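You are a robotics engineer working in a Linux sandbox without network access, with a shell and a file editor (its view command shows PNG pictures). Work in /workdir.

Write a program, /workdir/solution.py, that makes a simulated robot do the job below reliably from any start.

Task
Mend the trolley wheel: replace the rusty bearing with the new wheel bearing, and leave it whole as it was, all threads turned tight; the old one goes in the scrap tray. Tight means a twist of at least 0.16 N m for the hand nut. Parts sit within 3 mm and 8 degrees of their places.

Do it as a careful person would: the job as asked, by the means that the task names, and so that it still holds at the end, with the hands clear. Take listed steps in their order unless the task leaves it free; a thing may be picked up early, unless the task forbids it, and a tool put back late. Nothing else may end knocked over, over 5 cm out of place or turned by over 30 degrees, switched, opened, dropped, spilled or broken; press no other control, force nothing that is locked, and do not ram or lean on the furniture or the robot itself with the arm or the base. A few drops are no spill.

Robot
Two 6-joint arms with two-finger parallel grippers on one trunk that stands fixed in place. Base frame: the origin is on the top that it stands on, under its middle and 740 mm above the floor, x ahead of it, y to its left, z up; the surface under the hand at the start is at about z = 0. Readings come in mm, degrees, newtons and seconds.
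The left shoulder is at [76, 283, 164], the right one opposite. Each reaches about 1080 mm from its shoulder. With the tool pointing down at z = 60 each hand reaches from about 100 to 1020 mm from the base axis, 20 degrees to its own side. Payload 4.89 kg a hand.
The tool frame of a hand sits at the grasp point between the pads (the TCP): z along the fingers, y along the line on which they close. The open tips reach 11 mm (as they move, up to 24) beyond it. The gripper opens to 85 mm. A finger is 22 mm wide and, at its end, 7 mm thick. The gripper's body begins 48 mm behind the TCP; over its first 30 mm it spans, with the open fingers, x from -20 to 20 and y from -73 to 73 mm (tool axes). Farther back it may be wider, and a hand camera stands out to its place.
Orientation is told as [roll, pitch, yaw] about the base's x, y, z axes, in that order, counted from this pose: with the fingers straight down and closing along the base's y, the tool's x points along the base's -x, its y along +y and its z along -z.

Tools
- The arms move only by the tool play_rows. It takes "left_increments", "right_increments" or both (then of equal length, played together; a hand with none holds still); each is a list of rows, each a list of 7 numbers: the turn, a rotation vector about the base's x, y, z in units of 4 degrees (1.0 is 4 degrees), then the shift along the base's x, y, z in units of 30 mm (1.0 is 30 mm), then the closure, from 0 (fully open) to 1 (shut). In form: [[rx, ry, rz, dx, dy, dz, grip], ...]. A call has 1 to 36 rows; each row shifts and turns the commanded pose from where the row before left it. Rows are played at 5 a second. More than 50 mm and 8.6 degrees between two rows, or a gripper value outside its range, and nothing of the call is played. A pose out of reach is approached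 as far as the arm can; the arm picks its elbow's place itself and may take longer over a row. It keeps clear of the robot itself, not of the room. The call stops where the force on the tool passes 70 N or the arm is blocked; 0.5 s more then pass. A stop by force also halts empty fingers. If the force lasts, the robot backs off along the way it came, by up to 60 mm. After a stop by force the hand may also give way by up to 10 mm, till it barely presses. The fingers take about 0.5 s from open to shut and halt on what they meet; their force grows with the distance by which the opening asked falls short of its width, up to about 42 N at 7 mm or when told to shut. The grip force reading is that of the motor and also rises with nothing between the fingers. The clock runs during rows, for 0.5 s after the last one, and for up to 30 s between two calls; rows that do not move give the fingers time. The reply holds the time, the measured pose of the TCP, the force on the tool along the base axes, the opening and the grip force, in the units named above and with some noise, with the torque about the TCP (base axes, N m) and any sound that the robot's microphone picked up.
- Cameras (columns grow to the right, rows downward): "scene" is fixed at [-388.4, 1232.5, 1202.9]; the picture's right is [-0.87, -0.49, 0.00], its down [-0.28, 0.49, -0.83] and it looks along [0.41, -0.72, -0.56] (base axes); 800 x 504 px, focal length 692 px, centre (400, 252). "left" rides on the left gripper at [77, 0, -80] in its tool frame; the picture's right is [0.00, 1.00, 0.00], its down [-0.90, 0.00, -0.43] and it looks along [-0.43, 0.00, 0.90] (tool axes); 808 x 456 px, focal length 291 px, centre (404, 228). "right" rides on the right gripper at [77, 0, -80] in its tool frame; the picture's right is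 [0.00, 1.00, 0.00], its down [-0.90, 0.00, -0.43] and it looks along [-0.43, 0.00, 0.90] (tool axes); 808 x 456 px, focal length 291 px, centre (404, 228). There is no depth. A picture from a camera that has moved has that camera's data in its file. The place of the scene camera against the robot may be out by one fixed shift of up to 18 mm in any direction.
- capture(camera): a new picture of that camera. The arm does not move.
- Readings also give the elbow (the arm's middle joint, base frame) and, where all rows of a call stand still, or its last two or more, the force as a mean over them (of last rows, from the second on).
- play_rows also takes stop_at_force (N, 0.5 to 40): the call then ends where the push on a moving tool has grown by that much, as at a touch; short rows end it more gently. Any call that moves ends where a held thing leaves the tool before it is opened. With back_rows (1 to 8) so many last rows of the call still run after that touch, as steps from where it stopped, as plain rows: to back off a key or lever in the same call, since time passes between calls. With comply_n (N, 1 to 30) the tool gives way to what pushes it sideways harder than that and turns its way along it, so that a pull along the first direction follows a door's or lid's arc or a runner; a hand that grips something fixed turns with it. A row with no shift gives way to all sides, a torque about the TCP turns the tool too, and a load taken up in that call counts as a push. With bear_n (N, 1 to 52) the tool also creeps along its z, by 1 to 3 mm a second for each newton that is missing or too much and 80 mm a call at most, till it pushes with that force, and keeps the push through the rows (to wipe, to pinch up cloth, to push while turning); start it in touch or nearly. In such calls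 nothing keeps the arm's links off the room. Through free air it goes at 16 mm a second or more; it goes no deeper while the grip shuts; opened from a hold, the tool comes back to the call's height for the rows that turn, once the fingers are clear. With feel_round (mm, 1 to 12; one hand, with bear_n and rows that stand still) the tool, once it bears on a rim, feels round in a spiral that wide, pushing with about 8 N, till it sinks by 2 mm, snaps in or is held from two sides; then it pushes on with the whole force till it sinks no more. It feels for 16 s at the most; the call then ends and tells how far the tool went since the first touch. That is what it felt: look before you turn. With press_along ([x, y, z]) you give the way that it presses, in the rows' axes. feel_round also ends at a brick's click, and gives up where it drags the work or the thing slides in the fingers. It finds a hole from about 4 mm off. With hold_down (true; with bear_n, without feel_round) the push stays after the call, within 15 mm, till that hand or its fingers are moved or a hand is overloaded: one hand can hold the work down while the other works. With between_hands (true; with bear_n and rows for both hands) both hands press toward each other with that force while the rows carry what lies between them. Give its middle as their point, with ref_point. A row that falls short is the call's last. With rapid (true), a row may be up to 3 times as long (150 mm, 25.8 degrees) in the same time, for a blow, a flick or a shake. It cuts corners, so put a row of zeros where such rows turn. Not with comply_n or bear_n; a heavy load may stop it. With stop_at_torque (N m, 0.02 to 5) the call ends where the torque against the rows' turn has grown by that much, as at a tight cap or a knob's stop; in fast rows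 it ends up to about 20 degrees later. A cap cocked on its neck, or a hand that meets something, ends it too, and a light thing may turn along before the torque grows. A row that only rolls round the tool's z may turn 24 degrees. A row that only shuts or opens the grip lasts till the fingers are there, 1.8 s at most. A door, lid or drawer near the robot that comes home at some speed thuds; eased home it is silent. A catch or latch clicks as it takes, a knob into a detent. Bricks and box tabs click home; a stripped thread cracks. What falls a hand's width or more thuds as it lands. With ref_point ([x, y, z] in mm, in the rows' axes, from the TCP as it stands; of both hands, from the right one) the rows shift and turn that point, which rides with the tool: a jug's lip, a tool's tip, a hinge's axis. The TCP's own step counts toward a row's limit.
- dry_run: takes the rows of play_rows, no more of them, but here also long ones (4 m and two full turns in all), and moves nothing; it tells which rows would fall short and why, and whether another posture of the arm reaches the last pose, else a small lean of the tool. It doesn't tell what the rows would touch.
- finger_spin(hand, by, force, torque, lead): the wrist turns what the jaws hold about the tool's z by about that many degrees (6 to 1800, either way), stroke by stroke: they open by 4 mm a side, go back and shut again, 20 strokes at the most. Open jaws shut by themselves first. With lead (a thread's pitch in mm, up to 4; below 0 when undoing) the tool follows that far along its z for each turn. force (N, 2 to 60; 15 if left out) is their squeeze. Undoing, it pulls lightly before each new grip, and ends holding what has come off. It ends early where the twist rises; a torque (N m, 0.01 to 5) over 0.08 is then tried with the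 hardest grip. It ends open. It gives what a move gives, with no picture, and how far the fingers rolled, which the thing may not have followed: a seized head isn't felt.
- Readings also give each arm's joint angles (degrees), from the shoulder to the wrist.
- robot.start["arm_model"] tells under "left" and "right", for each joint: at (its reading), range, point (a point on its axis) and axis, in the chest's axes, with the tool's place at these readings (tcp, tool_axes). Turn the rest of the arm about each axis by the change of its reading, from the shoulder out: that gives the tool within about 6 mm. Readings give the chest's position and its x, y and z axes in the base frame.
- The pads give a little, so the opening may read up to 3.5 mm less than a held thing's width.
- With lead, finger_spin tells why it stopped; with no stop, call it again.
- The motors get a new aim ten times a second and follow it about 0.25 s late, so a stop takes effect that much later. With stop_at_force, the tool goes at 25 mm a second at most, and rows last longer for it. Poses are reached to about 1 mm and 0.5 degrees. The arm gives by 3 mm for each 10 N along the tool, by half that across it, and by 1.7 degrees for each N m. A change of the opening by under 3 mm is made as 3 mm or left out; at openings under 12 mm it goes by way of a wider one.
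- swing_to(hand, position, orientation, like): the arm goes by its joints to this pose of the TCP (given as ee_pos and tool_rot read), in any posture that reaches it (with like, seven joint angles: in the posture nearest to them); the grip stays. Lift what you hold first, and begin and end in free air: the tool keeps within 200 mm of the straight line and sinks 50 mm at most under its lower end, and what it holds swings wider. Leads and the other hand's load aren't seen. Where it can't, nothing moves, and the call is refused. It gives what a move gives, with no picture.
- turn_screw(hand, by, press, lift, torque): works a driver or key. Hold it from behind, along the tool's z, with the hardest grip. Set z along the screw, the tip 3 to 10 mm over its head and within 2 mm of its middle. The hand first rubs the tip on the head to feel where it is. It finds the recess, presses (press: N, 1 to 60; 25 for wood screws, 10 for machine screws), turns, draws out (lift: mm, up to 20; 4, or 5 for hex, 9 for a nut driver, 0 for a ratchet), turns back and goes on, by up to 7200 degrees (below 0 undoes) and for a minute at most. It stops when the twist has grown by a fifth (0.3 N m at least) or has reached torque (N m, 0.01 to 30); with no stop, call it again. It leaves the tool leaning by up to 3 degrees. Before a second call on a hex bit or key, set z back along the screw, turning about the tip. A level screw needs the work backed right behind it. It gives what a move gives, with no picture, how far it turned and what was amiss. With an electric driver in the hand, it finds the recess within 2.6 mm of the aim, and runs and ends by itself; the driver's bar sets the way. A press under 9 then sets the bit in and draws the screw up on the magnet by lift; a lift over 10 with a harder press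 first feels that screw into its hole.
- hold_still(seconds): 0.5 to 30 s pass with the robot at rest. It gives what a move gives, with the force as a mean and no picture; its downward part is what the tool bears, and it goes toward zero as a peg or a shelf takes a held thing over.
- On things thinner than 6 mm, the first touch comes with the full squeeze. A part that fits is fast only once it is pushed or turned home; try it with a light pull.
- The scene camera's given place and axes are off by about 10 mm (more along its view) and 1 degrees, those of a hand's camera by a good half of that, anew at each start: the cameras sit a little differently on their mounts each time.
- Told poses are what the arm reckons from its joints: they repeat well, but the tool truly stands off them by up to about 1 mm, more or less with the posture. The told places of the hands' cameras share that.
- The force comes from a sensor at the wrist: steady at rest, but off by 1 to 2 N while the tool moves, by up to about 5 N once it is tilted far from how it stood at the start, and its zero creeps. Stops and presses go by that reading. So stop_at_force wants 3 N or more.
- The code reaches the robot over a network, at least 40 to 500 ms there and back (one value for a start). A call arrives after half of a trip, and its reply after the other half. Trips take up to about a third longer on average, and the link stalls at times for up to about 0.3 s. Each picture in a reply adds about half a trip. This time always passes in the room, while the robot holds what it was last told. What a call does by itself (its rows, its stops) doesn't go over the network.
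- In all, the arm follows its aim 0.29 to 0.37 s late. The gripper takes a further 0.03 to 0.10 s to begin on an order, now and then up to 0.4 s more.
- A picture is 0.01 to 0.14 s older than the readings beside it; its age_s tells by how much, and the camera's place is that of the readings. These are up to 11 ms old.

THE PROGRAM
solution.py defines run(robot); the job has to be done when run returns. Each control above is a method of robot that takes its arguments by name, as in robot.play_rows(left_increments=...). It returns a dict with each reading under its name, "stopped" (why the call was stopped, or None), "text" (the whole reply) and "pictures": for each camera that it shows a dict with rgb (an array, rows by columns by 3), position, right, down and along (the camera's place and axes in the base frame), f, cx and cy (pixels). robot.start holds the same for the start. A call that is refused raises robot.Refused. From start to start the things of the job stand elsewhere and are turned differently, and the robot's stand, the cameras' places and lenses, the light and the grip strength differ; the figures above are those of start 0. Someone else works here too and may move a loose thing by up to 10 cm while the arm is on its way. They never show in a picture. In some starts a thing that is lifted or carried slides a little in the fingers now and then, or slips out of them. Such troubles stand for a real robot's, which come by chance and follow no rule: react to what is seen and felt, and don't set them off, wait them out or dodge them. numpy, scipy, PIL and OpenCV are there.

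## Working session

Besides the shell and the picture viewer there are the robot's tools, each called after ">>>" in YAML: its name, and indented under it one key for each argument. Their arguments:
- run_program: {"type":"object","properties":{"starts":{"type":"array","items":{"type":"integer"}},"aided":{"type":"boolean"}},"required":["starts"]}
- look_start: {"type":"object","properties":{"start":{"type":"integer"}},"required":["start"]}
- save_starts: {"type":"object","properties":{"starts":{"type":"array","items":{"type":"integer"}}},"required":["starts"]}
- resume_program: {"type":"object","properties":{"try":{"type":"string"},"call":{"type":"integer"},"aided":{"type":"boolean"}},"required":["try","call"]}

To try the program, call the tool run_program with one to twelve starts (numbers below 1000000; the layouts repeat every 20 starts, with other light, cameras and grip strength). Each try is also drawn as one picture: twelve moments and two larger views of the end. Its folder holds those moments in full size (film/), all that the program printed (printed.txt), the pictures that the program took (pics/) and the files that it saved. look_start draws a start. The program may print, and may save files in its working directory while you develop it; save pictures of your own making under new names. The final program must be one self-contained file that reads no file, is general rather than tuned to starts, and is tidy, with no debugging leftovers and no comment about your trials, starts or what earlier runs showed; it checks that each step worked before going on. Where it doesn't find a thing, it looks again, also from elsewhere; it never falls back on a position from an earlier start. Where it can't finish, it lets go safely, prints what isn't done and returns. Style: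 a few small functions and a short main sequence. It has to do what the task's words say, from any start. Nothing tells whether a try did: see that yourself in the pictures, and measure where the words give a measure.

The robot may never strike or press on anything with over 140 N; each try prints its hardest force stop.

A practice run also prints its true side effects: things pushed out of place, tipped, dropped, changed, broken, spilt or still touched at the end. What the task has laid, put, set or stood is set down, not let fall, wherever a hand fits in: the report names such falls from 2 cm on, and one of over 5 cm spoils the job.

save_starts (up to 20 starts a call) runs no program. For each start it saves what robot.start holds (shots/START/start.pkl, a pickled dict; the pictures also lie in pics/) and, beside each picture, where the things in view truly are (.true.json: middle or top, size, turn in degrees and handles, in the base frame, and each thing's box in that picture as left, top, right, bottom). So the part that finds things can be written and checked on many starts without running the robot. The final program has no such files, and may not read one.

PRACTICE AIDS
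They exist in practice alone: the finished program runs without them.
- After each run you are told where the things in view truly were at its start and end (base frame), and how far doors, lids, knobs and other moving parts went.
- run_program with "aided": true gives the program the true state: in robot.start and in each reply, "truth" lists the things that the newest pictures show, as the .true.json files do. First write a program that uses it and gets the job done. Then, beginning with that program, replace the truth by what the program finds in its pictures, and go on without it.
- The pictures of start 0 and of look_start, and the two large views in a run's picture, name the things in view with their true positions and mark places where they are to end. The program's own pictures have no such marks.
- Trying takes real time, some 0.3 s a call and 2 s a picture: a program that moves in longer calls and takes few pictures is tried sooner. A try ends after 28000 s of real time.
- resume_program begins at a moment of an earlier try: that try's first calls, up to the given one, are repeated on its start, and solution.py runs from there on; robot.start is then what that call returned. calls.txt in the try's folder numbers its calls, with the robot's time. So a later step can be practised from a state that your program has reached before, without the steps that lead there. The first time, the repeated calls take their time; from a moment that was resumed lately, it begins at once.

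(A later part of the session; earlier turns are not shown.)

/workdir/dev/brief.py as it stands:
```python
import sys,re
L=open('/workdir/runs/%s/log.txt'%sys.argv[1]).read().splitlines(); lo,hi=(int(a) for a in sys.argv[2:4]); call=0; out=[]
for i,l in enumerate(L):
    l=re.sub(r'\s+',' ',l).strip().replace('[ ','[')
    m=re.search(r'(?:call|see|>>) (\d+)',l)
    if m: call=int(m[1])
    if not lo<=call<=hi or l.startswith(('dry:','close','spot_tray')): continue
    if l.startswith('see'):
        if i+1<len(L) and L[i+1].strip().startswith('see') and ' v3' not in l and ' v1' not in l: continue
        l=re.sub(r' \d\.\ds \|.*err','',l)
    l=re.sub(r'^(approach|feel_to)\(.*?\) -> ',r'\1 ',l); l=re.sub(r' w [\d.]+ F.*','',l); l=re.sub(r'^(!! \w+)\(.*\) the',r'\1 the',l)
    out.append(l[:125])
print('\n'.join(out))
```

>>> run_program:
  starts: [312,313,314,315,316,317,318,319,320,321,322,323]
  aided: true

```text
start 312: the program ran to its end; ended at 1106 s after 683 calls; force stops 0; side effects: none; picture: runs/042_start312/film.png
truly, at the start (base frame, mm): wheel bearing middle [138.0, -2.0, 10.0], turned 123.0 degrees; thread guard middle [254.0, -18.0, 113.0], turned -90.0 degrees; spoked wheel middle [254.0, -18.0, 72.0], turned -90.0 degrees; axle collar middle [254.0, -18.0, 123.0], turned -90.0 degrees; hand nut middle [254.0, -18.0, 135.0], turned -90.0 degrees; hub cap middle [254.0, -18.0, 156.0], turned -90.0 degrees; scrap tray top [284.0, -273.0, 4.0], turned -93.0 degrees; leaflet middle [472.0, 43.0, 133.0], turned -98.0 degrees
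truly, at the end (base frame, mm): thread guard middle [254.0, -18.0, 113.0], turned -80.0 degrees; spoked wheel middle [255.0, -18.0, 72.0], turned -90.0 degrees; axle collar middle [254.0, -18.0, 123.0], turned -90.0 degrees; hand nut middle [254.0, -18.0, 135.0], turned -158.0 degrees; hub cap middle [254.0, -18.0, 156.0], turned -90.0 degrees; rusty bearing middle [283.0, -273.0, 14.0], turned -74.0 degrees; scrap tray top [284.0, -273.0, 4.0], turned -93.0 degrees; leaflet middle [472.0, 43.0, 133.0], turned -98.0 degrees; scrap tray middle [284.0, -273.0, 15.0], turned -93.0 degrees
The wheel is mended and the rusty bearing is in the scrap tray.
end t 1105.6 calls 683 test drops 0 cpu 47

start 313: the program ran to its end; ended at 812 s after 388 calls; force stops 0; side effects: none; picture: runs/042_start313/film.png
truly, at the start (base frame, mm): thread guard middle [254.0, 82.0, 113.0], turned -90.0 degrees; spoked wheel middle [254.0, 82.0, 72.0], turned -90.0 degrees; axle collar middle [254.0, 82.0, 123.0], turned -90.0 degrees; hand nut middle [254.0, 82.0, 135.0], turned -90.0 degrees; hub cap middle [254.0, 82.0, 156.0], turned -90.0 degrees; light switch rocker middle [636.0, 600.0, 453.0], turned to 7.0 degrees (shut -7.0, open 7.0); leaflet middle [493.0, 22.0, 133.0], turned -91.0 degrees
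truly, at the end (base frame, mm): thread guard middle [254.0, 82.0, 113.0], turned -90.0 degrees; spoked wheel middle [254.0, 82.0, 72.0], turned -90.0 degrees; axle collar middle [254.0, 82.0, 123.0], turned -90.0 degrees; hand nut middle [254.0, 82.0, 135.0], turned -155.0 degrees; hub cap middle [254.0, 82.0, 156.0], turned -89.0 degrees; rusty bearing middle [276.0, -278.0, 14.0], turned -75.0 degrees; scrap tray top [275.0, -279.0, 4.0], turned -173.0 degrees; leaflet middle [493.0, 22.0, 133.0], turned -91.0 degrees
truly, parts that move: light switch rocker turns from -7 (shut) to 7 (open) degrees: 7 at the start, 7 to 7 on the way, 7 at the end
The wheel is mended and the rusty bearing is in the scrap tray.
end t 811.6 calls 388 test drops 0 cpu 22

start 314: the program ran to its end; ended at 772 s after 388 calls; force stops 0; side effects: none; picture: runs/042_start314/film.png
truly, at the start (base frame, mm): wheel bearing middle [68.0, -113.0, 10.0], turned 27.0 degrees; thread guard middle [254.0, 82.0, 113.0], turned -90.0 degrees; spoked wheel middle [254.0, 82.0, 72.0], turned -90.0 degrees; hand nut middle [254.0, 82.0, 135.0], turned -90.0 degrees; hub cap middle [254.0, 82.0, 156.0], turned -90.0 degrees; scrap tray top [205.0, -115.0, 4.0], turned 93.0 degrees; leaflet middle [489.0, 151.0, 133.0], turned -87.0 degrees
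truly, at the end (base frame, mm): thread guard middle [254.0, 82.0, 113.0], turned -90.0 degrees; spoked wheel middle [254.0, 82.0, 72.0], turned -91.0 degrees; hand nut middle [254.0, 82.0, 135.0], turned -160.0 degrees; hub cap middle [254.0, 82.0, 156.0], turned -90.0 degrees; rusty bearing middle [204.0, -115.0, 14.0], turned 176.0 degrees; scrap tray top [205.0, -115.0, 4.0], turned 93.0 degrees; leaflet middle [489.0, 151.0, 133.0], turned -87.0 degrees; scrap tray middle [205.0, -115.0, 15.0], turned 93.0 degrees
The wheel is mended and the rusty bearing is in the scrap tray.
end t 771.9 calls 388 test drops 0 cpu 22

start 315: the program ran to its end; ended at 744 s after 382 calls; force stops 0; side effects: none; picture: runs/042_start315/film.png
truly, at the start (base frame, mm): wheel bearing middle [170.0, -233.0, 10.0], turned -105.0 degrees; thread guard middle [254.0, 32.0, 113.0], turned -90.0 degrees; spoked wheel middle [254.0, 32.0, 72.0], turned -90.0 degrees; axle collar middle [254.0, 32.0, 123.0], turned -90.0 degrees; hand nut middle [254.0, 32.0, 135.0], turned -90.0 degrees; hub cap middle [254.0, 32.0, 156.0], turned -90.0 degrees; leaflet middle [443.0, 151.0, 133.0], turned -88.0 degrees
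truly, at the end (base frame, mm): thread guard middle [254.0, 32.0, 113.0], turned -90.0 degrees; spoked wheel middle [253.0, 31.0, 72.0], turned -90.0 degrees; axle collar middle [254.0, 32.0, 123.0], turned -90.0 degrees; hand nut middle [254.0, 32.0, 135.0], turned -135.0 degrees; hub cap middle [254.0, 32.0, 156.0], turned -90.0 degrees; rusty bearing middle [143.0, -110.0, 14.0], turned -45.0 degrees; scrap tray top [144.0, -109.0, 4.0], turned -155.0 degrees; leaflet middle [443.0, 151.0, 133.0], turned -88.0 degrees; scrap tray middle [144.0, -109.0, 15.0], turned -155.0 degrees
The wheel is mended and the rusty bearing is in the scrap tray.
end t 743.5 calls 382 test drops 0 cpu 22

start 316: the program ran to its end; ended at 1195 s after 637 calls; force stops 0; side effects: none; picture: runs/042_start316/film.png
truly, at the start (base frame, mm): wheel bearing middle [199.0, -224.0, 10.0], turned 131.0 degrees; thread guard middle [304.0, -18.0, 113.0], turned -90.0 degrees; spoked wheel middle [304.0, -18.0, 72.0], turned -90.0 degrees; axle collar middle [304.0, -18.0, 123.0], turned -90.0 degrees; hand nut middle [304.0, -18.0, 135.0], turned -90.0 degrees; hub cap middle [304.0, -18.0, 156.0], turned -90.0 degrees; scrap tray top [452.0, -262.0, 4.0], turned -114.0 degrees; leaflet middle [539.0, 70.0, 133.0], turned -85.0 degrees; scrap tray middle [452.0, -262.0, 15.0], turned -114.0 degrees
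truly, at the end (base frame, mm): thread guard middle [304.0, -18.0, 113.0], turned -91.0 degrees; spoked wheel middle [304.0, -19.0, 72.0], turned -91.0 degrees; hand nut middle [304.0, -18.0, 135.0], turned -128.0 degrees; hub cap middle [304.0, -18.0, 156.0], turned -116.0 degrees; rusty bearing middle [450.0, -261.0, 14.0], turned -32.0 degrees; scrap tray top [452.0, -262.0, 4.0], turned -114.0 degrees; leaflet middle [539.0, 70.0, 133.0], turned -85.0 degrees; scrap tray middle [452.0, -262.0, 15.0], turned -114.0 degrees
The wheel is mended and the rusty bearing is in the scrap tray.
end t 1194.9 calls 637 test drops 0 cpu 46

start 317: the program ran to its end; ended at 835 s after 411 calls; force stops 0; side effects: none; picture: runs/042_start317/film.png
truly, at the start (base frame, mm): thread guard middle [254.0, 82.0, 113.0], turned -90.0 degrees; spoked wheel middle [254.0, 82.0, 72.0], turned -90.0 degrees; axle collar middle [254.0, 82.0, 123.0], turned -90.0 degrees; hand nut middle [254.0, 82.0, 135.0], turned -90.0 degrees; hub cap middle [254.0, 82.0, 156.0], turned -90.0 degrees; scrap tray top [314.0, -66.0, 4.0], turned -167.0 degrees; leaflet middle [508.0, 144.0, 133.0], turned -92.0 degrees
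truly, at the end (base frame, mm): thread guard middle [254.0, 82.0, 113.0], turned -90.0 degrees; spoked wheel middle [255.0, 82.0, 72.0], turned -90.0 degrees; axle collar middle [254.0, 82.0, 123.0], turned -90.0 degrees; hand nut middle [254.0, 82.0, 135.0], turned -156.0 degrees; hub cap middle [254.0, 82.0, 156.0], turned -90.0 degrees; rusty bearing middle [312.0, -65.0, 14.0], turned -90.0 degrees; scrap tray top [314.0, -66.0, 4.0], turned -167.0 degrees; scrap tray middle [314.0, -66.0, 15.0], turned -167.0 degrees; leaflet middle [508.0, 144.0, 133.0], turned -92.0 degrees
The wheel is mended and the rusty bearing is in the scrap tray.
end t 834.5 calls 411 test drops 0 cpu 24

start 318: the program ran to its end; ended at 752 s after 403 calls; force stops 0; side effects: none; picture: runs/042_start318/film.png
truly, at the start (base frame, mm): wheel bearing middle [299.0, -266.0, 10.0], turned -143.0 degrees; thread guard middle [354.0, -18.0, 113.0], turned -90.0 degrees; spoked wheel middle [354.0, -18.0, 72.0], turned -90.0 degrees; axle collar middle [354.0, -18.0, 123.0], turned -90.0 degrees; hand nut middle [354.0, -18.0, 135.0], turned -90.0 degrees; hub cap middle [354.0, -18.0, 156.0], turned -90.0 degrees; scrap tray top [414.0, -298.0, 4.0], turned -115.0 degrees; leaflet middle [582.0, 61.0, 133.0], turned -80.0 degrees; scrap tray middle [414.0, -298.0, 15.0], turned -115.0 degrees
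truly, at the end (base frame, mm): thread guard middle [354.0, -18.0, 113.0], turned -90.0 degrees; spoked wheel middle [354.0, -18.0, 72.0], turned -90.0 degrees; axle collar middle [354.0, -18.0, 123.0], turned -103.0 degrees; hand nut middle [354.0, -18.0, 135.0], turned -124.0 degrees; hub cap middle [354.0, -18.0, 156.0], turned -90.0 degrees; rusty bearing middle [412.0, -298.0, 14.0], turned -28.0 degrees; scrap tray top [414.0, -298.0, 4.0], turned -115.0 degrees; leaflet middle [582.0, 61.0, 133.0], turned -80.0 degrees; scrap tray middle [414.0, -298.0, 15.0], turned -115.0 degrees
The wheel is mended and the rusty bearing is in the scrap tray.
end t 752.4 calls 403 test drops 0 cpu 25

start 319: the program ran to its end; ended at 754 s after 385 calls; force stops 0; side effects: none; picture: runs/042_start319/film.png
truly, at the start (base frame, mm): wheel bearing middle [266.0, -93.0, 10.0], turned -15.0 degrees; thread guard middle [254.0, 82.0, 32.0], turned -90.0 degrees; thread guard middle [254.0, 82.0, 113.0], turned -90.0 degrees; spoked wheel middle [254.0, 82.0, 72.0], turned -90.0 degrees; axle collar middle [254.0, 82.0, 123.0], turned -90.0 degrees; hand nut middle [254.0, 82.0, 135.0], turned -90.0 degrees; hub cap middle [254.0, 82.0, 156.0], turned -90.0 degrees; leaflet middle [489.0, 31.0, 133.0], turned -89.0 degrees
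truly, at the end (base frame, mm): thread guard middle [255.0, 82.0, 32.0], turned -90.0 degrees; thread guard middle [255.0, 82.0, 113.0], turned -89.0 degrees; spoked wheel middle [254.0, 83.0, 72.0], turned -90.0 degrees; axle collar middle [254.0, 82.0, 123.0], turned -90.0 degrees; hand nut middle [254.0, 82.0, 135.0], turned -158.0 degrees; hub cap middle [254.0, 82.0, 156.0], turned -90.0 degrees; rusty bearing middle [201.0, -226.0, 14.0], turned -3.0 degrees; scrap tray top [202.0, -227.0, 4.0], turned -76.0 degrees; leaflet middle [489.0, 31.0, 133.0], turned -89.0 degrees; scrap tray middle [202.0, -227.0, 15.0], turned -76.0 degrees
The wheel is mended and the rusty bearing is in the scrap tray.
end t 754.1 calls 385 test drops 0 cpu 22

start 320: the program ran to its end; ended at 682 s after 379 calls; force stops 0; side effects: none; picture: runs/042_start320/film.png
truly, at the start (base frame, mm): wheel bearing middle [109.0, 22.0, 10.0], turned 177.0 degrees; thread guard middle [254.0, 82.0, 113.0], turned -90.0 degrees; spoked wheel middle [254.0, 82.0, 72.0], turned -90.0 degrees; hand nut middle [254.0, 82.0, 135.0], turned -90.0 degrees; hub cap middle [254.0, 82.0, 156.0], turned -90.0 degrees; scrap tray top [282.0, -180.0, 4.0], turned 27.0 degrees; light switch rocker middle [636.0, 600.0, 453.0], turned to 7.0 degrees (shut -7.0, open 7.0); leaflet middle [497.0, 33.0, 133.0], turned -87.0 degrees
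truly, at the end (base frame, mm): thread guard middle [254.0, 82.0, 113.0], turned -89.0 degrees; spoked wheel middle [254.0, 81.0, 72.0], turned -90.0 degrees; hand nut middle [254.0, 82.0, 135.0], turned -153.0 degrees; hub cap middle [254.0, 82.0, 156.0], turned -90.0 degrees; rusty bearing middle [281.0, -179.0, 14.0], turned -75.0 degrees; scrap tray top [282.0, -180.0, 4.0], turned 27.0 degrees; leaflet middle [497.0, 33.0, 133.0], turned -87.0 degrees; scrap tray middle [282.0, -180.0, 15.0], turned 27.0 degrees
truly, parts that move: light switch rocker turns from -7 (shut) to 7 (open) degrees: 7 at the start, 7 to 7 on the way, 7 at the end
The wheel is mended and the rusty bearing is in the scrap tray.
end t 682.4 calls 379 test drops 0 cpu 22

start 321: the program ran to its end; ended at 764 s after 377 calls; force stops 0; side effects: none; picture: runs/042_start321/film.png
truly, at the start (base frame, mm): wheel bearing middle [391.0, -48.0, 10.0], turned 136.0 degrees; thread guard middle [354.0, 82.0, 113.0], turned -90.0 degrees; spoked wheel middle [354.0, 82.0, 72.0], turned -90.0 degrees; axle collar middle [354.0, 82.0, 123.0], turned -90.0 degrees; hand nut middle [354.0, 82.0, 135.0], turned -90.0 degrees; hub cap middle [354.0, 82.0, 156.0], turned -90.0 degrees; scrap tray top [260.0, -101.0, 4.0], turned 37.0 degrees; leaflet middle [567.0, 0.0, 133.0], turned -83.0 degrees
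truly, at the end (base frame, mm): wheel bearing middle [354.0, 83.0, 47.0], turned 135.0 degrees; thread guard middle [354.0, 82.0, 113.0], turned -90.0 degrees; spoked wheel middle [354.0, 82.0, 72.0], turned -90.0 degrees; axle collar middle [354.0, 82.0, 123.0], turned -90.0 degrees; hand nut middle [354.0, 82.0, 135.0], turned -125.0 degrees; hub cap middle [354.0, 82.0, 156.0], turned -90.0 degrees; rusty bearing middle [260.0, -101.0, 14.0], turned -60.0 degrees; scrap tray top [260.0, -102.0, 4.0], turned 37.0 degrees; leaflet middle [567.0, 0.0, 133.0], turned -83.0 degrees; scrap tray middle [260.0, -102.0, 15.0], turned 37.0 degrees
The wheel is mended and the rusty bearing is in the scrap tray.
end t 763.6 calls 377 test drops 0 cpu 24

start 322: the program ran to its end; ended at 840 s after 501 calls; force stops 0; side effects: none; picture: runs/042_start322/film.png
truly, at the start (base frame, mm): wheel bearing middle [243.0, -84.0, 10.0], turned 74.0 degrees; thread guard middle [204.0, 32.0, 113.0], turned -90.0 degrees; spoked wheel middle [204.0, 32.0, 72.0], turned -90.0 degrees; hand nut middle [204.0, 32.0, 135.0], turned -90.0 degrees; hub cap middle [204.0, 32.0, 156.0], turned -90.0 degrees; scrap tray top [162.0, -270.0, 4.0], turned 132.0 degrees; leaflet middle [459.0, 124.0, 133.0], turned -93.0 degrees
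truly, at the end (base frame, mm): thread guard middle [204.0, 32.0, 113.0], turned -90.0 degrees; spoked wheel middle [205.0, 33.0, 72.0], turned -151.0 degrees; hand nut middle [204.0, 32.0, 135.0], turned -154.0 degrees; hub cap middle [204.0, 32.0, 156.0], turned -90.0 degrees; rusty bearing middle [157.0, -265.0, 14.0], turned -15.0 degrees; scrap tray top [162.0, -270.0, 4.0], turned 132.0 degrees; leaflet middle [459.0, 124.0, 133.0], turned -93.0 degrees; scrap tray middle [162.0, -270.0, 15.0], turned 132.0 degrees
The wheel is mended and the rusty bearing is in the scrap tray.
end t 840.1 calls 501 test drops 0 cpu 31

start 323: the program ran to its end; ended at 904 s after 407 calls; force stops 0; side effects: none; picture: runs/042_start323/film.png
truly, at the start (base frame, mm): thread guard middle [254.0, 82.0, 113.0], turned -90.0 degrees; spoked wheel middle [254.0, 82.0, 72.0], turned -90.0 degrees; hand nut middle [254.0, 82.0, 135.0], turned -90.0 degrees; hub cap middle [254.0, 82.0, 156.0], turned -90.0 degrees; scrap tray top [279.0, -91.0, 4.0], turned -142.0 degrees; leaflet middle [520.0, 115.0, 133.0], turned -90.0 degrees; light switch rocker middle [636.0, 600.0, 453.0], turned to 7.0 degrees (shut -7.0, open 7.0); scrap tray middle [279.0, -91.0, 15.0], turned -142.0 degrees
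truly, at the end (base frame, mm): thread guard middle [254.0, 82.0, 113.0], turned -90.0 degrees; spoked wheel middle [255.0, 82.0, 72.0], turned -90.0 degrees; hand nut middle [254.0, 82.0, 135.0], turned -154.0 degrees; hub cap middle [254.0, 82.0, 156.0], turned -90.0 degrees; rusty bearing middle [278.0, -90.0, 14.0], turned -60.0 degrees; scrap tray top [279.0, -91.0, 4.0], turned -142.0 degrees; leaflet middle [520.0, 115.0, 133.0], turned -90.0 degrees; scrap tray middle [279.0, -91.0, 15.0], turned -142.0 degrees
truly, parts that move: light switch rocker turns from -7 (shut) to 7 (open) degrees: 7 at the start, 7 to 7 on the way, 7 at the end
The wheel is mended and the rusty bearing is in the scrap tray.
end t 903.9 calls 407 test drops 0 cpu 24
```

```bash
cd /workdir; python3 dev/sum.py 042 | cut -c1-140 | grep -v "The wheel is m"; grep -h ">>" runs/04[12]_start*/log.txt | sed 's/^ *>> [0-9]* //; s/[0-9.]\+/N/g' | sort | uniq -c | sort -rn | head -20
```

```text
--- 042_start312
   !! feel_to: the thread guard is not in the fingers 142
      found 178 thread guard [ 399.9 -464.1 5.5 0. -11.2] fit 0.71 v3 0.5s | thread guard err [-0.1 -0.1 -0.5] tilt 0
   !! feel_to: the upper bearing is not in the fingers 199
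      found 237 upper bearing [254.5 -17.6 97.5 0. 11.7] fit 0.59 v3 0.6s | wheel bearing err [ 0.5 0.4 -0.5] tilt 180
   !! feel_to: the spacer is not in the fingers 275
      found 321 spacer [255.3 -17.4 72. 0. 32.8] fit 0.41 v3 0.3s
   !! move: the hand was stopped on its way 355
      found 408 rusty bearing [ 372.5 -231.4 9.5 0. 24.4] fit 0.72 v3 0.5s
   !! feel_to: the new bearing is not in the fingers 441
      found 477 new bearing [139.8 -2. 9.5 0. 3.5] fit 0.65 v3 0.6s
      found 521 spacer [ 256.6 -159.1 16. 0. 3.7] fit 0.70 v3 0.4s
--- 042_start313
--- 042_start314
--- 042_start315
--- 042_start316
   !! move: the upper bearing is not in the fingers 147
      found 183 upper bearing [318.4 240.3 9.5 0. 6.6] fit 0.74 v3 0.5s | wheel bearing err [ 0.4 0.3 -0.5] tilt 180
   !! move: the new bearing is not in the fingers 261
      found 297 new bearing [ 324.6 -194.2 9.5 180. -4.3] fit 0.69 v3 0.5s | wheel bearing err [-0.4 -0.2 -0.5] tilt 180
      found 341 new bearing [ 538.4 -470.9 18.5 100. 90.2] fit 0.33 v3 0.6s | wheel bearing err [-0.6 1.1 1.5] tilt 112
      found 435 new bearing [ 539.1 -472.2 9.5 0. 0.3] fit 0.61 v3 0.6s | wheel bearing err [ 0.1 -0.2 -0.5] tilt 0
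      found 618 hub cap [ 377.3 -157.8 10.2 0. 0.1] fit 0.70 v3 0.4s | hub cap err [-0.7 0.2 0.2] tilt 0
--- 042_start317
      found 238 new bearing [ 99.4 -158.8 9.5 0. 2.9] fit 0.67 v3 0.5s | wheel bearing err [-0.6 -0.8 -0.5] tilt 0
--- 042_start318
      found 384 hand nut [353.7 -18.7 135.5 0. 33.7] fit 0.50 v3 0.5s | hand nut err [-0.3 -0.7 0.5] tilt 0
--- 042_start319
--- 042_start320
--- 042_start321
--- 042_start322
      found 297 rusty bearing [ 156.6 -265.2 13.5 0. 3.8] fit 0.68 v3 0.5s | rusty bearing err [-0.4 -0.2 -0.5] tilt 0
      found 361 wheel [ 428. -172. 27. 0. -5.3] fit 0.56 v3 0.8s | spoked wheel err [-0. 0. 0.] tilt 0
--- 042_start323
      found 251 spacer [388.5 -56.5 16. 0. 0.5] fit 0.68 v3 0.3s
     24 stopped in row N (right hand): the torque grew by the amount asked; the commanded pose is now the measured one
     24 heard: snap
     24 heard: pop
     16 stopped in row N (right hand): it sank and bears again, or is held from two sides; the commanded pose is now the measured one
     15 stopped in row N (right hand): the held thing left the tool; the commanded pose is now the measured one
     14 the right tool went since the first touch: [-N, -N, -N]
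      5 the right tool went since the first touch: [-N, -N, N]
      2 the right tool went since the first touch: [N, -N, -N]
      1 the right tool went since the first touch: [N, N, -N]
      1 right hand out of reach, approached as far as the arm can: row N (row N: the arm would meet the robot's body; short by N mm and N degrees)
      1 heard: thud, thud
      1 heard: thud
```

```bash
cd /workdir && python3 dev/brief.py 042_start312 335 425 | head -40; grep -B2 -A2 "out of reach, appr" runs/042_start312/log.txt | cut -c1-220
```

```text
see 338 spacer [257.2 -160. 16. 0. 14. ] fit 0.73 v1 0.1s
== pick_up(rusty bearing) t 520.5 call 338
approach ('grip-33', True, array([254.6, -24.5, 137.3, -32.7, 90.2]))
see 343 rusty bearing [253.7 -17.5 46.5 0. -2.6] fit 0.48 v1 0.1s
feel_to False [253.9 -24.7 72.5 -33.1 90.1]
feel_to False [253.8 -24.9 208. -33.1 89.6]
== set_down(_,4) t 542.3 call 350
>> 355 right hand out of reach, approached as far as the arm can: row 12 (row 12: the arm would meet the robot's body; short 
!! move the hand was stopped on its way [285.4 -277. 108.7 -25. 79.5] 28.8 call 355
== recover(rusty bearing,1) t 547.7 call 355
feel_to False [285.1 -276.7 123.7 -25. 79.4]
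== set_down(_,0) t 548.9 call 356
feel_to True [372.7 -238.8 34.5 -32.9 90.1]
see 374 rusty bearing [372.7 -232. 9.5 0. 97.8] fit 0.72 v1 0.2s
== search(rusty bearing,_) t 593.2 call 399
see 408 rusty bearing [372.5 -231.4 9.5 0. 24.4] fit 0.72 v3 0.5s
see 408 rusty bearing [0. 0. 0. 0. 0.] fit 0.00 v3 0.0s
== pick_up(rusty bearing) t 605.0 call 408
approach ('grip-33', True, array([372. , -238.5, 101.1, -33.2, 90. ]))
see 412 rusty bearing [372.7 -232.1 9.5 0. -1.9] fit 0.73 v1 0.2s
feel_to False [372.3 -238.4 35.6 -33.1 89.7]
see 414 rusty bearing [372.5 -232.6 9.5 0. -1.1] fit 0.69 v1 0.0s
feel_to False [372.3 -238.8 50.2 -33.2 90. ]
== set_down(_,4) t 623.7 call 421
feel_to True [285.7 -278.7 38.8 -32.9 104.8]
      dry: right hand would fall short: row 28, 29, 30, 31, 33 (row 28: joint 6 at its end (1 is at the shoulder); short by 2.0 mm 
      dry: right hand would fall short: row 16, 17, 18, 19, 20, 22 (row 16: joint 6 at its end (1 is at the shoulder); short by 7.0
      >> 355 right hand out of reach, approached as far as the arm can: row 12 (row 12: the arm would meet the robot's body; short by 1.0 mm and 5.0 degrees)
  !! move([ 284.7 -278.1  107.5  -28.6   90.9],[ 284.8 -278.6  106.7  -30.8   98. ],[ 284.9 -279.   105.7  -33.   105. ]) the hand was stopped on its way [ 285.4 -277.   108.7  -25.    79.5] 28.8 call 355
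== recover(rusty bearing,1) t 547.7 call 355
```

>>> run_program:
  starts: [324,325,326,327,328,329,330,331,332,333,334,335]
  aided: true

```text
start 324: the program ran to its end; ended at 802 s after 437 calls; force stops 0; side effects: none; picture: runs/043_start324/film.png
truly, at the start (base frame, mm): wheel bearing middle [115.0, -27.0, 10.0], turned -17.0 degrees; thread guard middle [204.0, 82.0, 113.0], turned -90.0 degrees; spoked wheel middle [204.0, 82.0, 72.0], turned -90.0 degrees; hand nut middle [204.0, 82.0, 135.0], turned -90.0 degrees; hub cap middle [204.0, 82.0, 156.0], turned -90.0 degrees; scrap tray top [156.0, -151.0, 4.0], turned 78.0 degrees; leaflet middle [459.0, 51.0, 133.0], turned -88.0 degrees
truly, at the end (base frame, mm): thread guard middle [204.0, 82.0, 113.0], turned -83.0 degrees; spoked wheel middle [204.0, 82.0, 72.0], turned -90.0 degrees; hand nut middle [204.0, 82.0, 135.0], turned -154.0 degrees; hub cap middle [204.0, 82.0, 156.0], turned -90.0 degrees; rusty bearing middle [156.0, -150.0, 14.0], turned -13.0 degrees; scrap tray top [156.0, -151.0, 4.0], turned 78.0 degrees; leaflet middle [459.0, 51.0, 133.0], turned -88.0 degrees; scrap tray middle [156.0, -151.0, 15.0], turned 78.0 degrees
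The wheel is mended and the rusty bearing is in the scrap tray.
end t 802.0 calls 437 test drops 0 cpu 24

start 325: the program ran to its end; ended at 739 s after 381 calls; force stops 0; side effects: none; picture: runs/043_start325/film.png
truly, at the start (base frame, mm): wheel bearing middle [186.0, -180.0, 10.0], turned 53.0 degrees; thread guard middle [304.0, 82.0, 113.0], turned -90.0 degrees; spoked wheel middle [304.0, 82.0, 72.0], turned -90.0 degrees; axle collar middle [304.0, 82.0, 123.0], turned -90.0 degrees; hand nut middle [304.0, 82.0, 135.0], turned -90.0 degrees; hub cap middle [304.0, 82.0, 156.0], turned -90.0 degrees; scrap tray top [456.0, -131.0, 4.0], turned -3.0 degrees; leaflet middle [552.0, 148.0, 133.0], turned -90.0 degrees; scrap tray middle [456.0, -131.0, 15.0], turned -3.0 degrees
truly, at the end (base frame, mm): thread guard middle [304.0, 82.0, 113.0], turned -90.0 degrees; spoked wheel middle [304.0, 82.0, 72.0], turned -91.0 degrees; axle collar middle [304.0, 82.0, 123.0], turned -90.0 degrees; hand nut middle [304.0, 82.0, 135.0], turned -156.0 degrees; hub cap middle [304.0, 82.0, 156.0], turned -90.0 degrees; rusty bearing middle [458.0, -132.0, 14.0], turned -75.0 degrees; scrap tray top [457.0, -131.0, 4.0], turned -3.0 degrees; leaflet middle [552.0, 148.0, 133.0], turned -90.0 degrees; scrap tray middle [457.0, -131.0, 15.0], turned -3.0 degrees
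The wheel is mended and the rusty bearing is in the scrap tray.
end t 738.7 calls 381 test drops 0 cpu 21

start 326: the program ran to its end; ended at 836 s after 384 calls; force stops 0; side effects: none; picture: runs/043_start326/film.png
truly, at the start (base frame, mm): wheel bearing middle [51.0, -163.0, 10.0], turned -113.0 degrees; thread guard middle [254.0, -18.0, 113.0], turned -90.0 degrees; spoked wheel middle [254.0, -18.0, 72.0], turned -90.0 degrees; hand nut middle [254.0, -18.0, 135.0], turned -90.0 degrees; hub cap middle [254.0, -18.0, 156.0], turned -90.0 degrees; scrap tray top [366.0, -302.0, 4.0], turned -84.0 degrees; leaflet middle [460.0, 37.0, 133.0], turned -96.0 degrees
truly, at the end (base frame, mm): thread guard middle [255.0, -18.0, 113.0], turned -90.0 degrees; spoked wheel middle [254.0, -18.0, 72.0], turned -89.0 degrees; hand nut middle [254.0, -18.0, 135.0], turned -128.0 degrees; hub cap middle [254.0, -18.0, 156.0], turned -89.0 degrees; rusty bearing middle [367.0, -301.0, 14.0], turned -90.0 degrees; scrap tray top [366.0, -302.0, 4.0], turned -84.0 degrees; leaflet middle [460.0, 37.0, 133.0], turned -96.0 degrees; scrap tray middle [366.0, -302.0, 15.0], turned -84.0 degrees
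The wheel is mended and the rusty bearing is in the scrap tray.
end t 835.8 calls 384 test drops 0 cpu 21

start 327: the program ran to its end; ended at 789 s after 409 calls; force stops 0; side effects: none; picture: runs/043_start327/film.png
truly, at the start (base frame, mm): thread guard middle [254.0, 82.0, 113.0], turned -90.0 degrees; spoked wheel middle [254.0, 82.0, 72.0], turned -90.0 degrees; axle collar middle [254.0, 82.0, 123.0], turned -90.0 degrees; hand nut middle [254.0, 82.0, 135.0], turned -90.0 degrees; hub cap middle [254.0, 82.0, 156.0], turned -90.0 degrees; leaflet middle [486.0, 99.0, 133.0], turned -96.0 degrees
truly, at the end (base frame, mm): thread guard middle [254.0, 82.0, 113.0], turned -89.0 degrees; spoked wheel middle [254.0, 83.0, 72.0], turned -90.0 degrees; axle collar middle [254.0, 83.0, 123.0], turned -79.0 degrees; hand nut middle [254.0, 82.0, 135.0], turned -159.0 degrees; hub cap middle [254.0, 82.0, 156.0], turned -89.0 degrees; rusty bearing middle [249.0, -193.0, 14.0], turned 1.0 degrees; scrap tray top [251.0, -193.0, 4.0], turned -95.0 degrees; leaflet middle [486.0, 99.0, 133.0], turned -96.0 degrees; scrap tray middle [251.0, -193.0, 15.0], turned -95.0 degrees
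The wheel is mended and the rusty bearing is in the scrap tray.
end t 789.1 calls 409 test drops 0 cpu 21

start 328: the program ran to its end; ended at 775 s after 419 calls; force stops 0; side effects: none; picture: runs/043_start328/film.png
truly, at the start (base frame, mm): wheel bearing middle [434.0, -50.0, 10.0], turned 2.0 degrees; thread guard middle [354.0, 82.0, 113.0], turned -90.0 degrees; spoked wheel middle [354.0, 82.0, 72.0], turned -90.0 degrees; hand nut middle [354.0, 82.0, 135.0], turned -90.0 degrees; hub cap middle [354.0, 82.0, 156.0], turned -90.0 degrees; light switch rocker middle [735.0, 600.0, 453.0], turned to 7.0 degrees (shut -7.0, open 7.0); leaflet middle [589.0, 0.0, 133.0], turned -94.0 degrees
truly, at the end (base frame, mm): wheel bearing middle [354.0, 82.0, 47.0], turned 0.0 degrees; thread guard middle [354.0, 82.0, 113.0], turned -97.0 degrees; spoked wheel middle [354.0, 82.0, 72.0], turned -90.0 degrees; hand nut middle [354.0, 82.0, 135.0], turned -154.0 degrees; hub cap middle [354.0, 82.0, 156.0], turned -90.0 degrees; rusty bearing middle [207.0, -197.0, 14.0], turned -45.0 degrees; scrap tray top [207.0, -197.0, 4.0], turned -179.0 degrees; leaflet middle [589.0, 0.0, 133.0], turned -94.0 degrees; scrap tray middle [207.0, -197.0, 15.0], turned -179.0 degrees
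truly, parts that move: light switch rocker turns from -7 (shut) to 7 (open) degrees: 7 at the start, 7 to 7 on the way, 7 at the end
The wheel is mended and the rusty bearing is in the scrap tray.
end t 774.9 calls 419 test drops 0 cpu 23

start 329: the program ran to its end; ended at 905 s after 379 calls; force stops 0; side effects: none; picture: runs/043_start329/film.png
truly, at the start (base frame, mm): wheel bearing middle [290.0, -70.0, 10.0], turned 148.0 degrees; thread guard middle [354.0, 82.0, 113.0], turned -90.0 degrees; spoked wheel middle [354.0, 82.0, 72.0], turned -90.0 degrees; hand nut middle [354.0, 82.0, 135.0], turned -90.0 degrees; hub cap middle [354.0, 82.0, 156.0], turned -90.0 degrees; scrap tray top [427.0, -229.0, 4.0], turned -84.0 degrees; leaflet middle [599.0, 82.0, 133.0], turned -89.0 degrees; scrap tray middle [427.0, -229.0, 15.0], turned -84.0 degrees
truly, at the end (base frame, mm): thread guard middle [354.0, 82.0, 113.0], turned -90.0 degrees; spoked wheel middle [354.0, 82.0, 72.0], turned -90.0 degrees; hand nut middle [354.0, 82.0, 135.0], turned -125.0 degrees; hub cap middle [354.0, 82.0, 156.0], turned -90.0 degrees; rusty bearing middle [428.0, -229.0, 14.0], turned -165.0 degrees; scrap tray top [427.0, -229.0, 4.0], turned -84.0 degrees; leaflet middle [599.0, 82.0, 133.0], turned -89.0 degrees; scrap tray middle [427.0, -229.0, 15.0], turned -84.0 degrees
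The wheel is mended and the rusty bearing is in the scrap tray.
end t 904.7 calls 379 test drops 0 cpu 21

start 330: the program ran to its end; ended at 714 s after 380 calls; force stops 0; side effects: none; picture: runs/043_start330/film.png
truly, at the start (base frame, mm): wheel bearing middle [341.0, 115.0, 10.0], turned -78.0 degrees; thread guard middle [254.0, 82.0, 113.0], turned -90.0 degrees; spoked wheel middle [254.0, 82.0, 72.0], turned -90.0 degrees; hand nut middle [254.0, 82.0, 135.0], turned -90.0 degrees; hub cap middle [254.0, 82.0, 156.0], turned -90.0 degrees; leaflet middle [480.0, 48.0, 133.0], turned -91.0 degrees
truly, at the end (base frame, mm): thread guard middle [254.0, 82.0, 113.0], turned -88.0 degrees; spoked wheel middle [254.0, 82.0, 72.0], turned -90.0 degrees; hand nut middle [254.0, 82.0, 135.0], turned -151.0 degrees; hub cap middle [254.0, 82.0, 156.0], turned -76.0 degrees; rusty bearing middle [199.0, -176.0, 14.0], turned 0.0 degrees; scrap tray top [198.0, -177.0, 4.0], turned -78.0 degrees; leaflet middle [480.0, 48.0, 133.0], turned -91.0 degrees; scrap tray middle [198.0, -177.0, 15.0], turned -78.0 degrees
The wheel is mended and the rusty bearing is in the scrap tray.
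end t 713.7 calls 380 test drops 0 cpu 20

start 331: the program ran to its end; ended at 878 s after 488 calls; force stops 0; side effects: none; picture: runs/043_start331/film.png
truly, at the start (base frame, mm): wheel bearing middle [173.0, -121.0, 10.0], turned -65.0 degrees; thread guard middle [354.0, 32.0, 113.0], turned -90.0 degrees; spoked wheel middle [354.0, 32.0, 72.0], turned -90.0 degrees; axle collar middle [354.0, 32.0, 123.0], turned -90.0 degrees; hand nut middle [354.0, 32.0, 135.0], turned -90.0 degrees; hub cap middle [354.0, 32.0, 156.0], turned -90.0 degrees; scrap tray top [513.0, -163.0, 4.0], turned -96.0 degrees; leaflet middle [595.0, 140.0, 133.0], turned -89.0 degrees; scrap tray middle [513.0, -163.0, 15.0], turned -96.0 degrees
truly, at the end (base frame, mm): thread guard middle [354.0, 31.0, 113.0], turned -90.0 degrees; spoked wheel middle [355.0, 31.0, 72.0], turned -92.0 degrees; hand nut middle [354.0, 32.0, 135.0], turned -125.0 degrees; hub cap middle [354.0, 32.0, 156.0], turned -90.0 degrees; rusty bearing middle [513.0, -161.0, 14.0], turned -90.0 degrees; scrap tray top [513.0, -163.0, 4.0], turned -96.0 degrees; leaflet middle [595.0, 140.0, 133.0], turned -89.0 degrees; scrap tray middle [513.0, -163.0, 15.0], turned -96.0 degrees
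The wheel is mended and the rusty bearing is in the scrap tray.
end t 878.0 calls 488 test drops 0 cpu 32

start 332: the program ran to its end; ended at 921 s after 522 calls; force stops 0; side effects: none; picture: runs/043_start332/film.png
truly, at the start (base frame, mm): wheel bearing middle [138.0, -3.0, 10.0], turned 123.0 degrees; thread guard middle [254.0, -18.0, 113.0], turned -90.0 degrees; spoked wheel middle [254.0, -18.0, 72.0], turned -90.0 degrees; axle collar middle [254.0, -18.0, 123.0], turned -90.0 degrees; hand nut middle [254.0, -18.0, 135.0], turned -90.0 degrees; hub cap middle [254.0, -18.0, 156.0], turned -90.0 degrees; scrap tray top [284.0, -273.0, 4.0], turned -93.0 degrees; leaflet middle [472.0, 43.0, 133.0], turned -98.0 degrees; scrap tray middle [284.0, -273.0, 15.0], turned -93.0 degrees
truly, at the end (base frame, mm): thread guard middle [254.0, -18.0, 113.0], turned -90.0 degrees; spoked wheel middle [254.0, -19.0, 72.0], turned -90.0 degrees; axle collar middle [254.0, -18.0, 123.0], turned -90.0 degrees; hand nut middle [254.0, -18.0, 135.0], turned -156.0 degrees; hub cap middle [254.0, -18.0, 156.0], turned -90.0 degrees; rusty bearing middle [284.0, -273.0, 14.0], turned -75.0 degrees; scrap tray top [284.0, -273.0, 4.0], turned -93.0 degrees; leaflet middle [472.0, 43.0, 133.0], turned -98.0 degrees; scrap tray middle [284.0, -273.0, 15.0], turned -93.0 degrees
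The wheel is mended and the rusty bearing is in the scrap tray.
end t 920.5 calls 522 test drops 0 cpu 35

start 333: the program ran to its end; ended at 950 s after 504 calls; force stops 0; side effects: none; picture: runs/043_start333/film.png
truly, at the start (base frame, mm): wheel bearing middle [254.0, 82.0, 98.0], turned -90.0 degrees; thread guard middle [254.0, 82.0, 32.0], turned -90.0 degrees; thread guard middle [254.0, 82.0, 113.0], turned -90.0 degrees; spoked wheel middle [254.0, 82.0, 72.0], turned -90.0 degrees; axle collar middle [254.0, 82.0, 123.0], turned -90.0 degrees; hand nut middle [254.0, 82.0, 135.0], turned -90.0 degrees; hub cap middle [254.0, 82.0, 156.0], turned -90.0 degrees; scrap tray top [275.0, -279.0, 4.0], turned -173.0 degrees; leaflet middle [493.0, 22.0, 133.0], turned -91.0 degrees; light switch rocker middle [636.0, 600.0, 453.0], turned to 7.0 degrees (shut -7.0, open 7.0); scrap tray middle [275.0, -279.0, 15.0], turned -173.0 degrees
truly, at the end (base frame, mm): wheel bearing middle [254.0, 82.0, 47.0], turned -95.0 degrees; wheel bearing middle [254.0, 82.0, 98.0], turned -90.0 degrees; thread guard middle [254.0, 82.0, 32.0], turned -90.0 degrees; thread guard middle [254.0, 82.0, 113.0], turned -92.0 degrees; spoked wheel middle [255.0, 82.0, 72.0], turned -90.0 degrees; axle collar middle [254.0, 82.0, 123.0], turned -89.0 degrees; hand nut middle [254.0, 82.0, 135.0], turned -158.0 degrees; hub cap middle [254.0, 82.0, 156.0], turned -90.0 degrees; rusty bearing middle [275.0, -278.0, 14.0], turned -69.0 degrees; scrap tray top [275.0, -279.0, 4.0], turned -173.0 degrees; leaflet middle [493.0, 22.0, 133.0], turned -91.0 degrees
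truly, parts that move: light switch rocker turns from -7 (shut) to 7 (open) degrees: 7 at the start, 7 to 7 on the way, 7 at the end
The wheel is mended and the rusty bearing is in the scrap tray.
end t 950.2 calls 504 test drops 0 cpu 32

start 334: the program ran to its end; ended at 917 s after 509 calls; force stops 0; side effects: none; picture: runs/043_start334/film.png
truly, at the start (base frame, mm): wheel bearing middle [68.0, -113.0, 10.0], turned 27.0 degrees; thread guard middle [254.0, 82.0, 113.0], turned -90.0 degrees; spoked wheel middle [254.0, 82.0, 72.0], turned -90.0 degrees; axle collar middle [254.0, 82.0, 123.0], turned -90.0 degrees; hand nut middle [254.0, 82.0, 135.0], turned -90.0 degrees; hub cap middle [254.0, 82.0, 156.0], turned -90.0 degrees; leaflet middle [489.0, 151.0, 133.0], turned -87.0 degrees
truly, at the end (base frame, mm): thread guard middle [254.0, 82.0, 113.0], turned -90.0 degrees; spoked wheel middle [254.0, 82.0, 72.0], turned -90.0 degrees; axle collar middle [254.0, 82.0, 123.0], turned 75.0 degrees; hand nut middle [254.0, 82.0, 135.0], turned -158.0 degrees; hub cap middle [254.0, 82.0, 156.0], turned -89.0 degrees; rusty bearing middle [205.0, -116.0, 14.0], turned -177.0 degrees; scrap tray top [205.0, -115.0, 4.0], turned 93.0 degrees; leaflet middle [489.0, 151.0, 133.0], turned -87.0 degrees; scrap tray middle [205.0, -115.0, 15.0], turned 93.0 degrees
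The wheel is mended and the rusty bearing is in the scrap tray.
end t 916.5 calls 509 test drops 0 cpu 28

start 335: the program ran to its end; ended at 848 s after 386 calls; force stops 0; side effects: none; picture: runs/043_start335/film.png
truly, at the start (base frame, mm): wheel bearing middle [170.0, -233.0, 10.0], turned -105.0 degrees; thread guard middle [254.0, 32.0, 113.0], turned -90.0 degrees; spoked wheel middle [254.0, 32.0, 72.0], turned -90.0 degrees; hand nut middle [254.0, 32.0, 135.0], turned -90.0 degrees; hub cap middle [254.0, 32.0, 156.0], turned -90.0 degrees; scrap tray top [144.0, -109.0, 4.0], turned -155.0 degrees; leaflet middle [443.0, 151.0, 133.0], turned -88.0 degrees
truly, at the end (base frame, mm): thread guard middle [254.0, 32.0, 113.0], turned -90.0 degrees; spoked wheel middle [254.0, 33.0, 72.0], turned -90.0 degrees; hand nut middle [254.0, 32.0, 135.0], turned -155.0 degrees; hub cap middle [254.0, 32.0, 156.0], turned -90.0 degrees; rusty bearing middle [144.0, -108.0, 14.0], turned -45.0 degrees; scrap tray top [144.0, -109.0, 4.0], turned -155.0 degrees; leaflet middle [443.0, 151.0, 133.0], turned -88.0 degrees; scrap tray middle [144.0, -109.0, 15.0], turned -155.0 degrees
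The wheel is mended and the rusty bearing is in the scrap tray.
end t 847.6 calls 386 test drops 0 cpu 22
```

```bash
cd /workdir && cat dev/build.sh && dev/build.sh clean && wc -l solution.py && awk 'length>120' solution.py | wc -l && python3 -m pyflakes solution.py 2>&1 | head; grep -n -i -E "truth|debug|hook|open\(|imwrite|pickle|start [0-9]" solution.py
```

```text
#!/bin/sh
cd /workdir
cat src/[0-9]_*.py > solution.py
if [ "$1" != clean ]; then sed "s/^DROP = .*/DROP = ${1:-0.0}/" dev/hook.py >> solution.py; fi
python3 -m py_compile solution.py && wc -l solution.py
1110 solution.py
1110 solution.py
0
python3.13: No module named pyflakes
```

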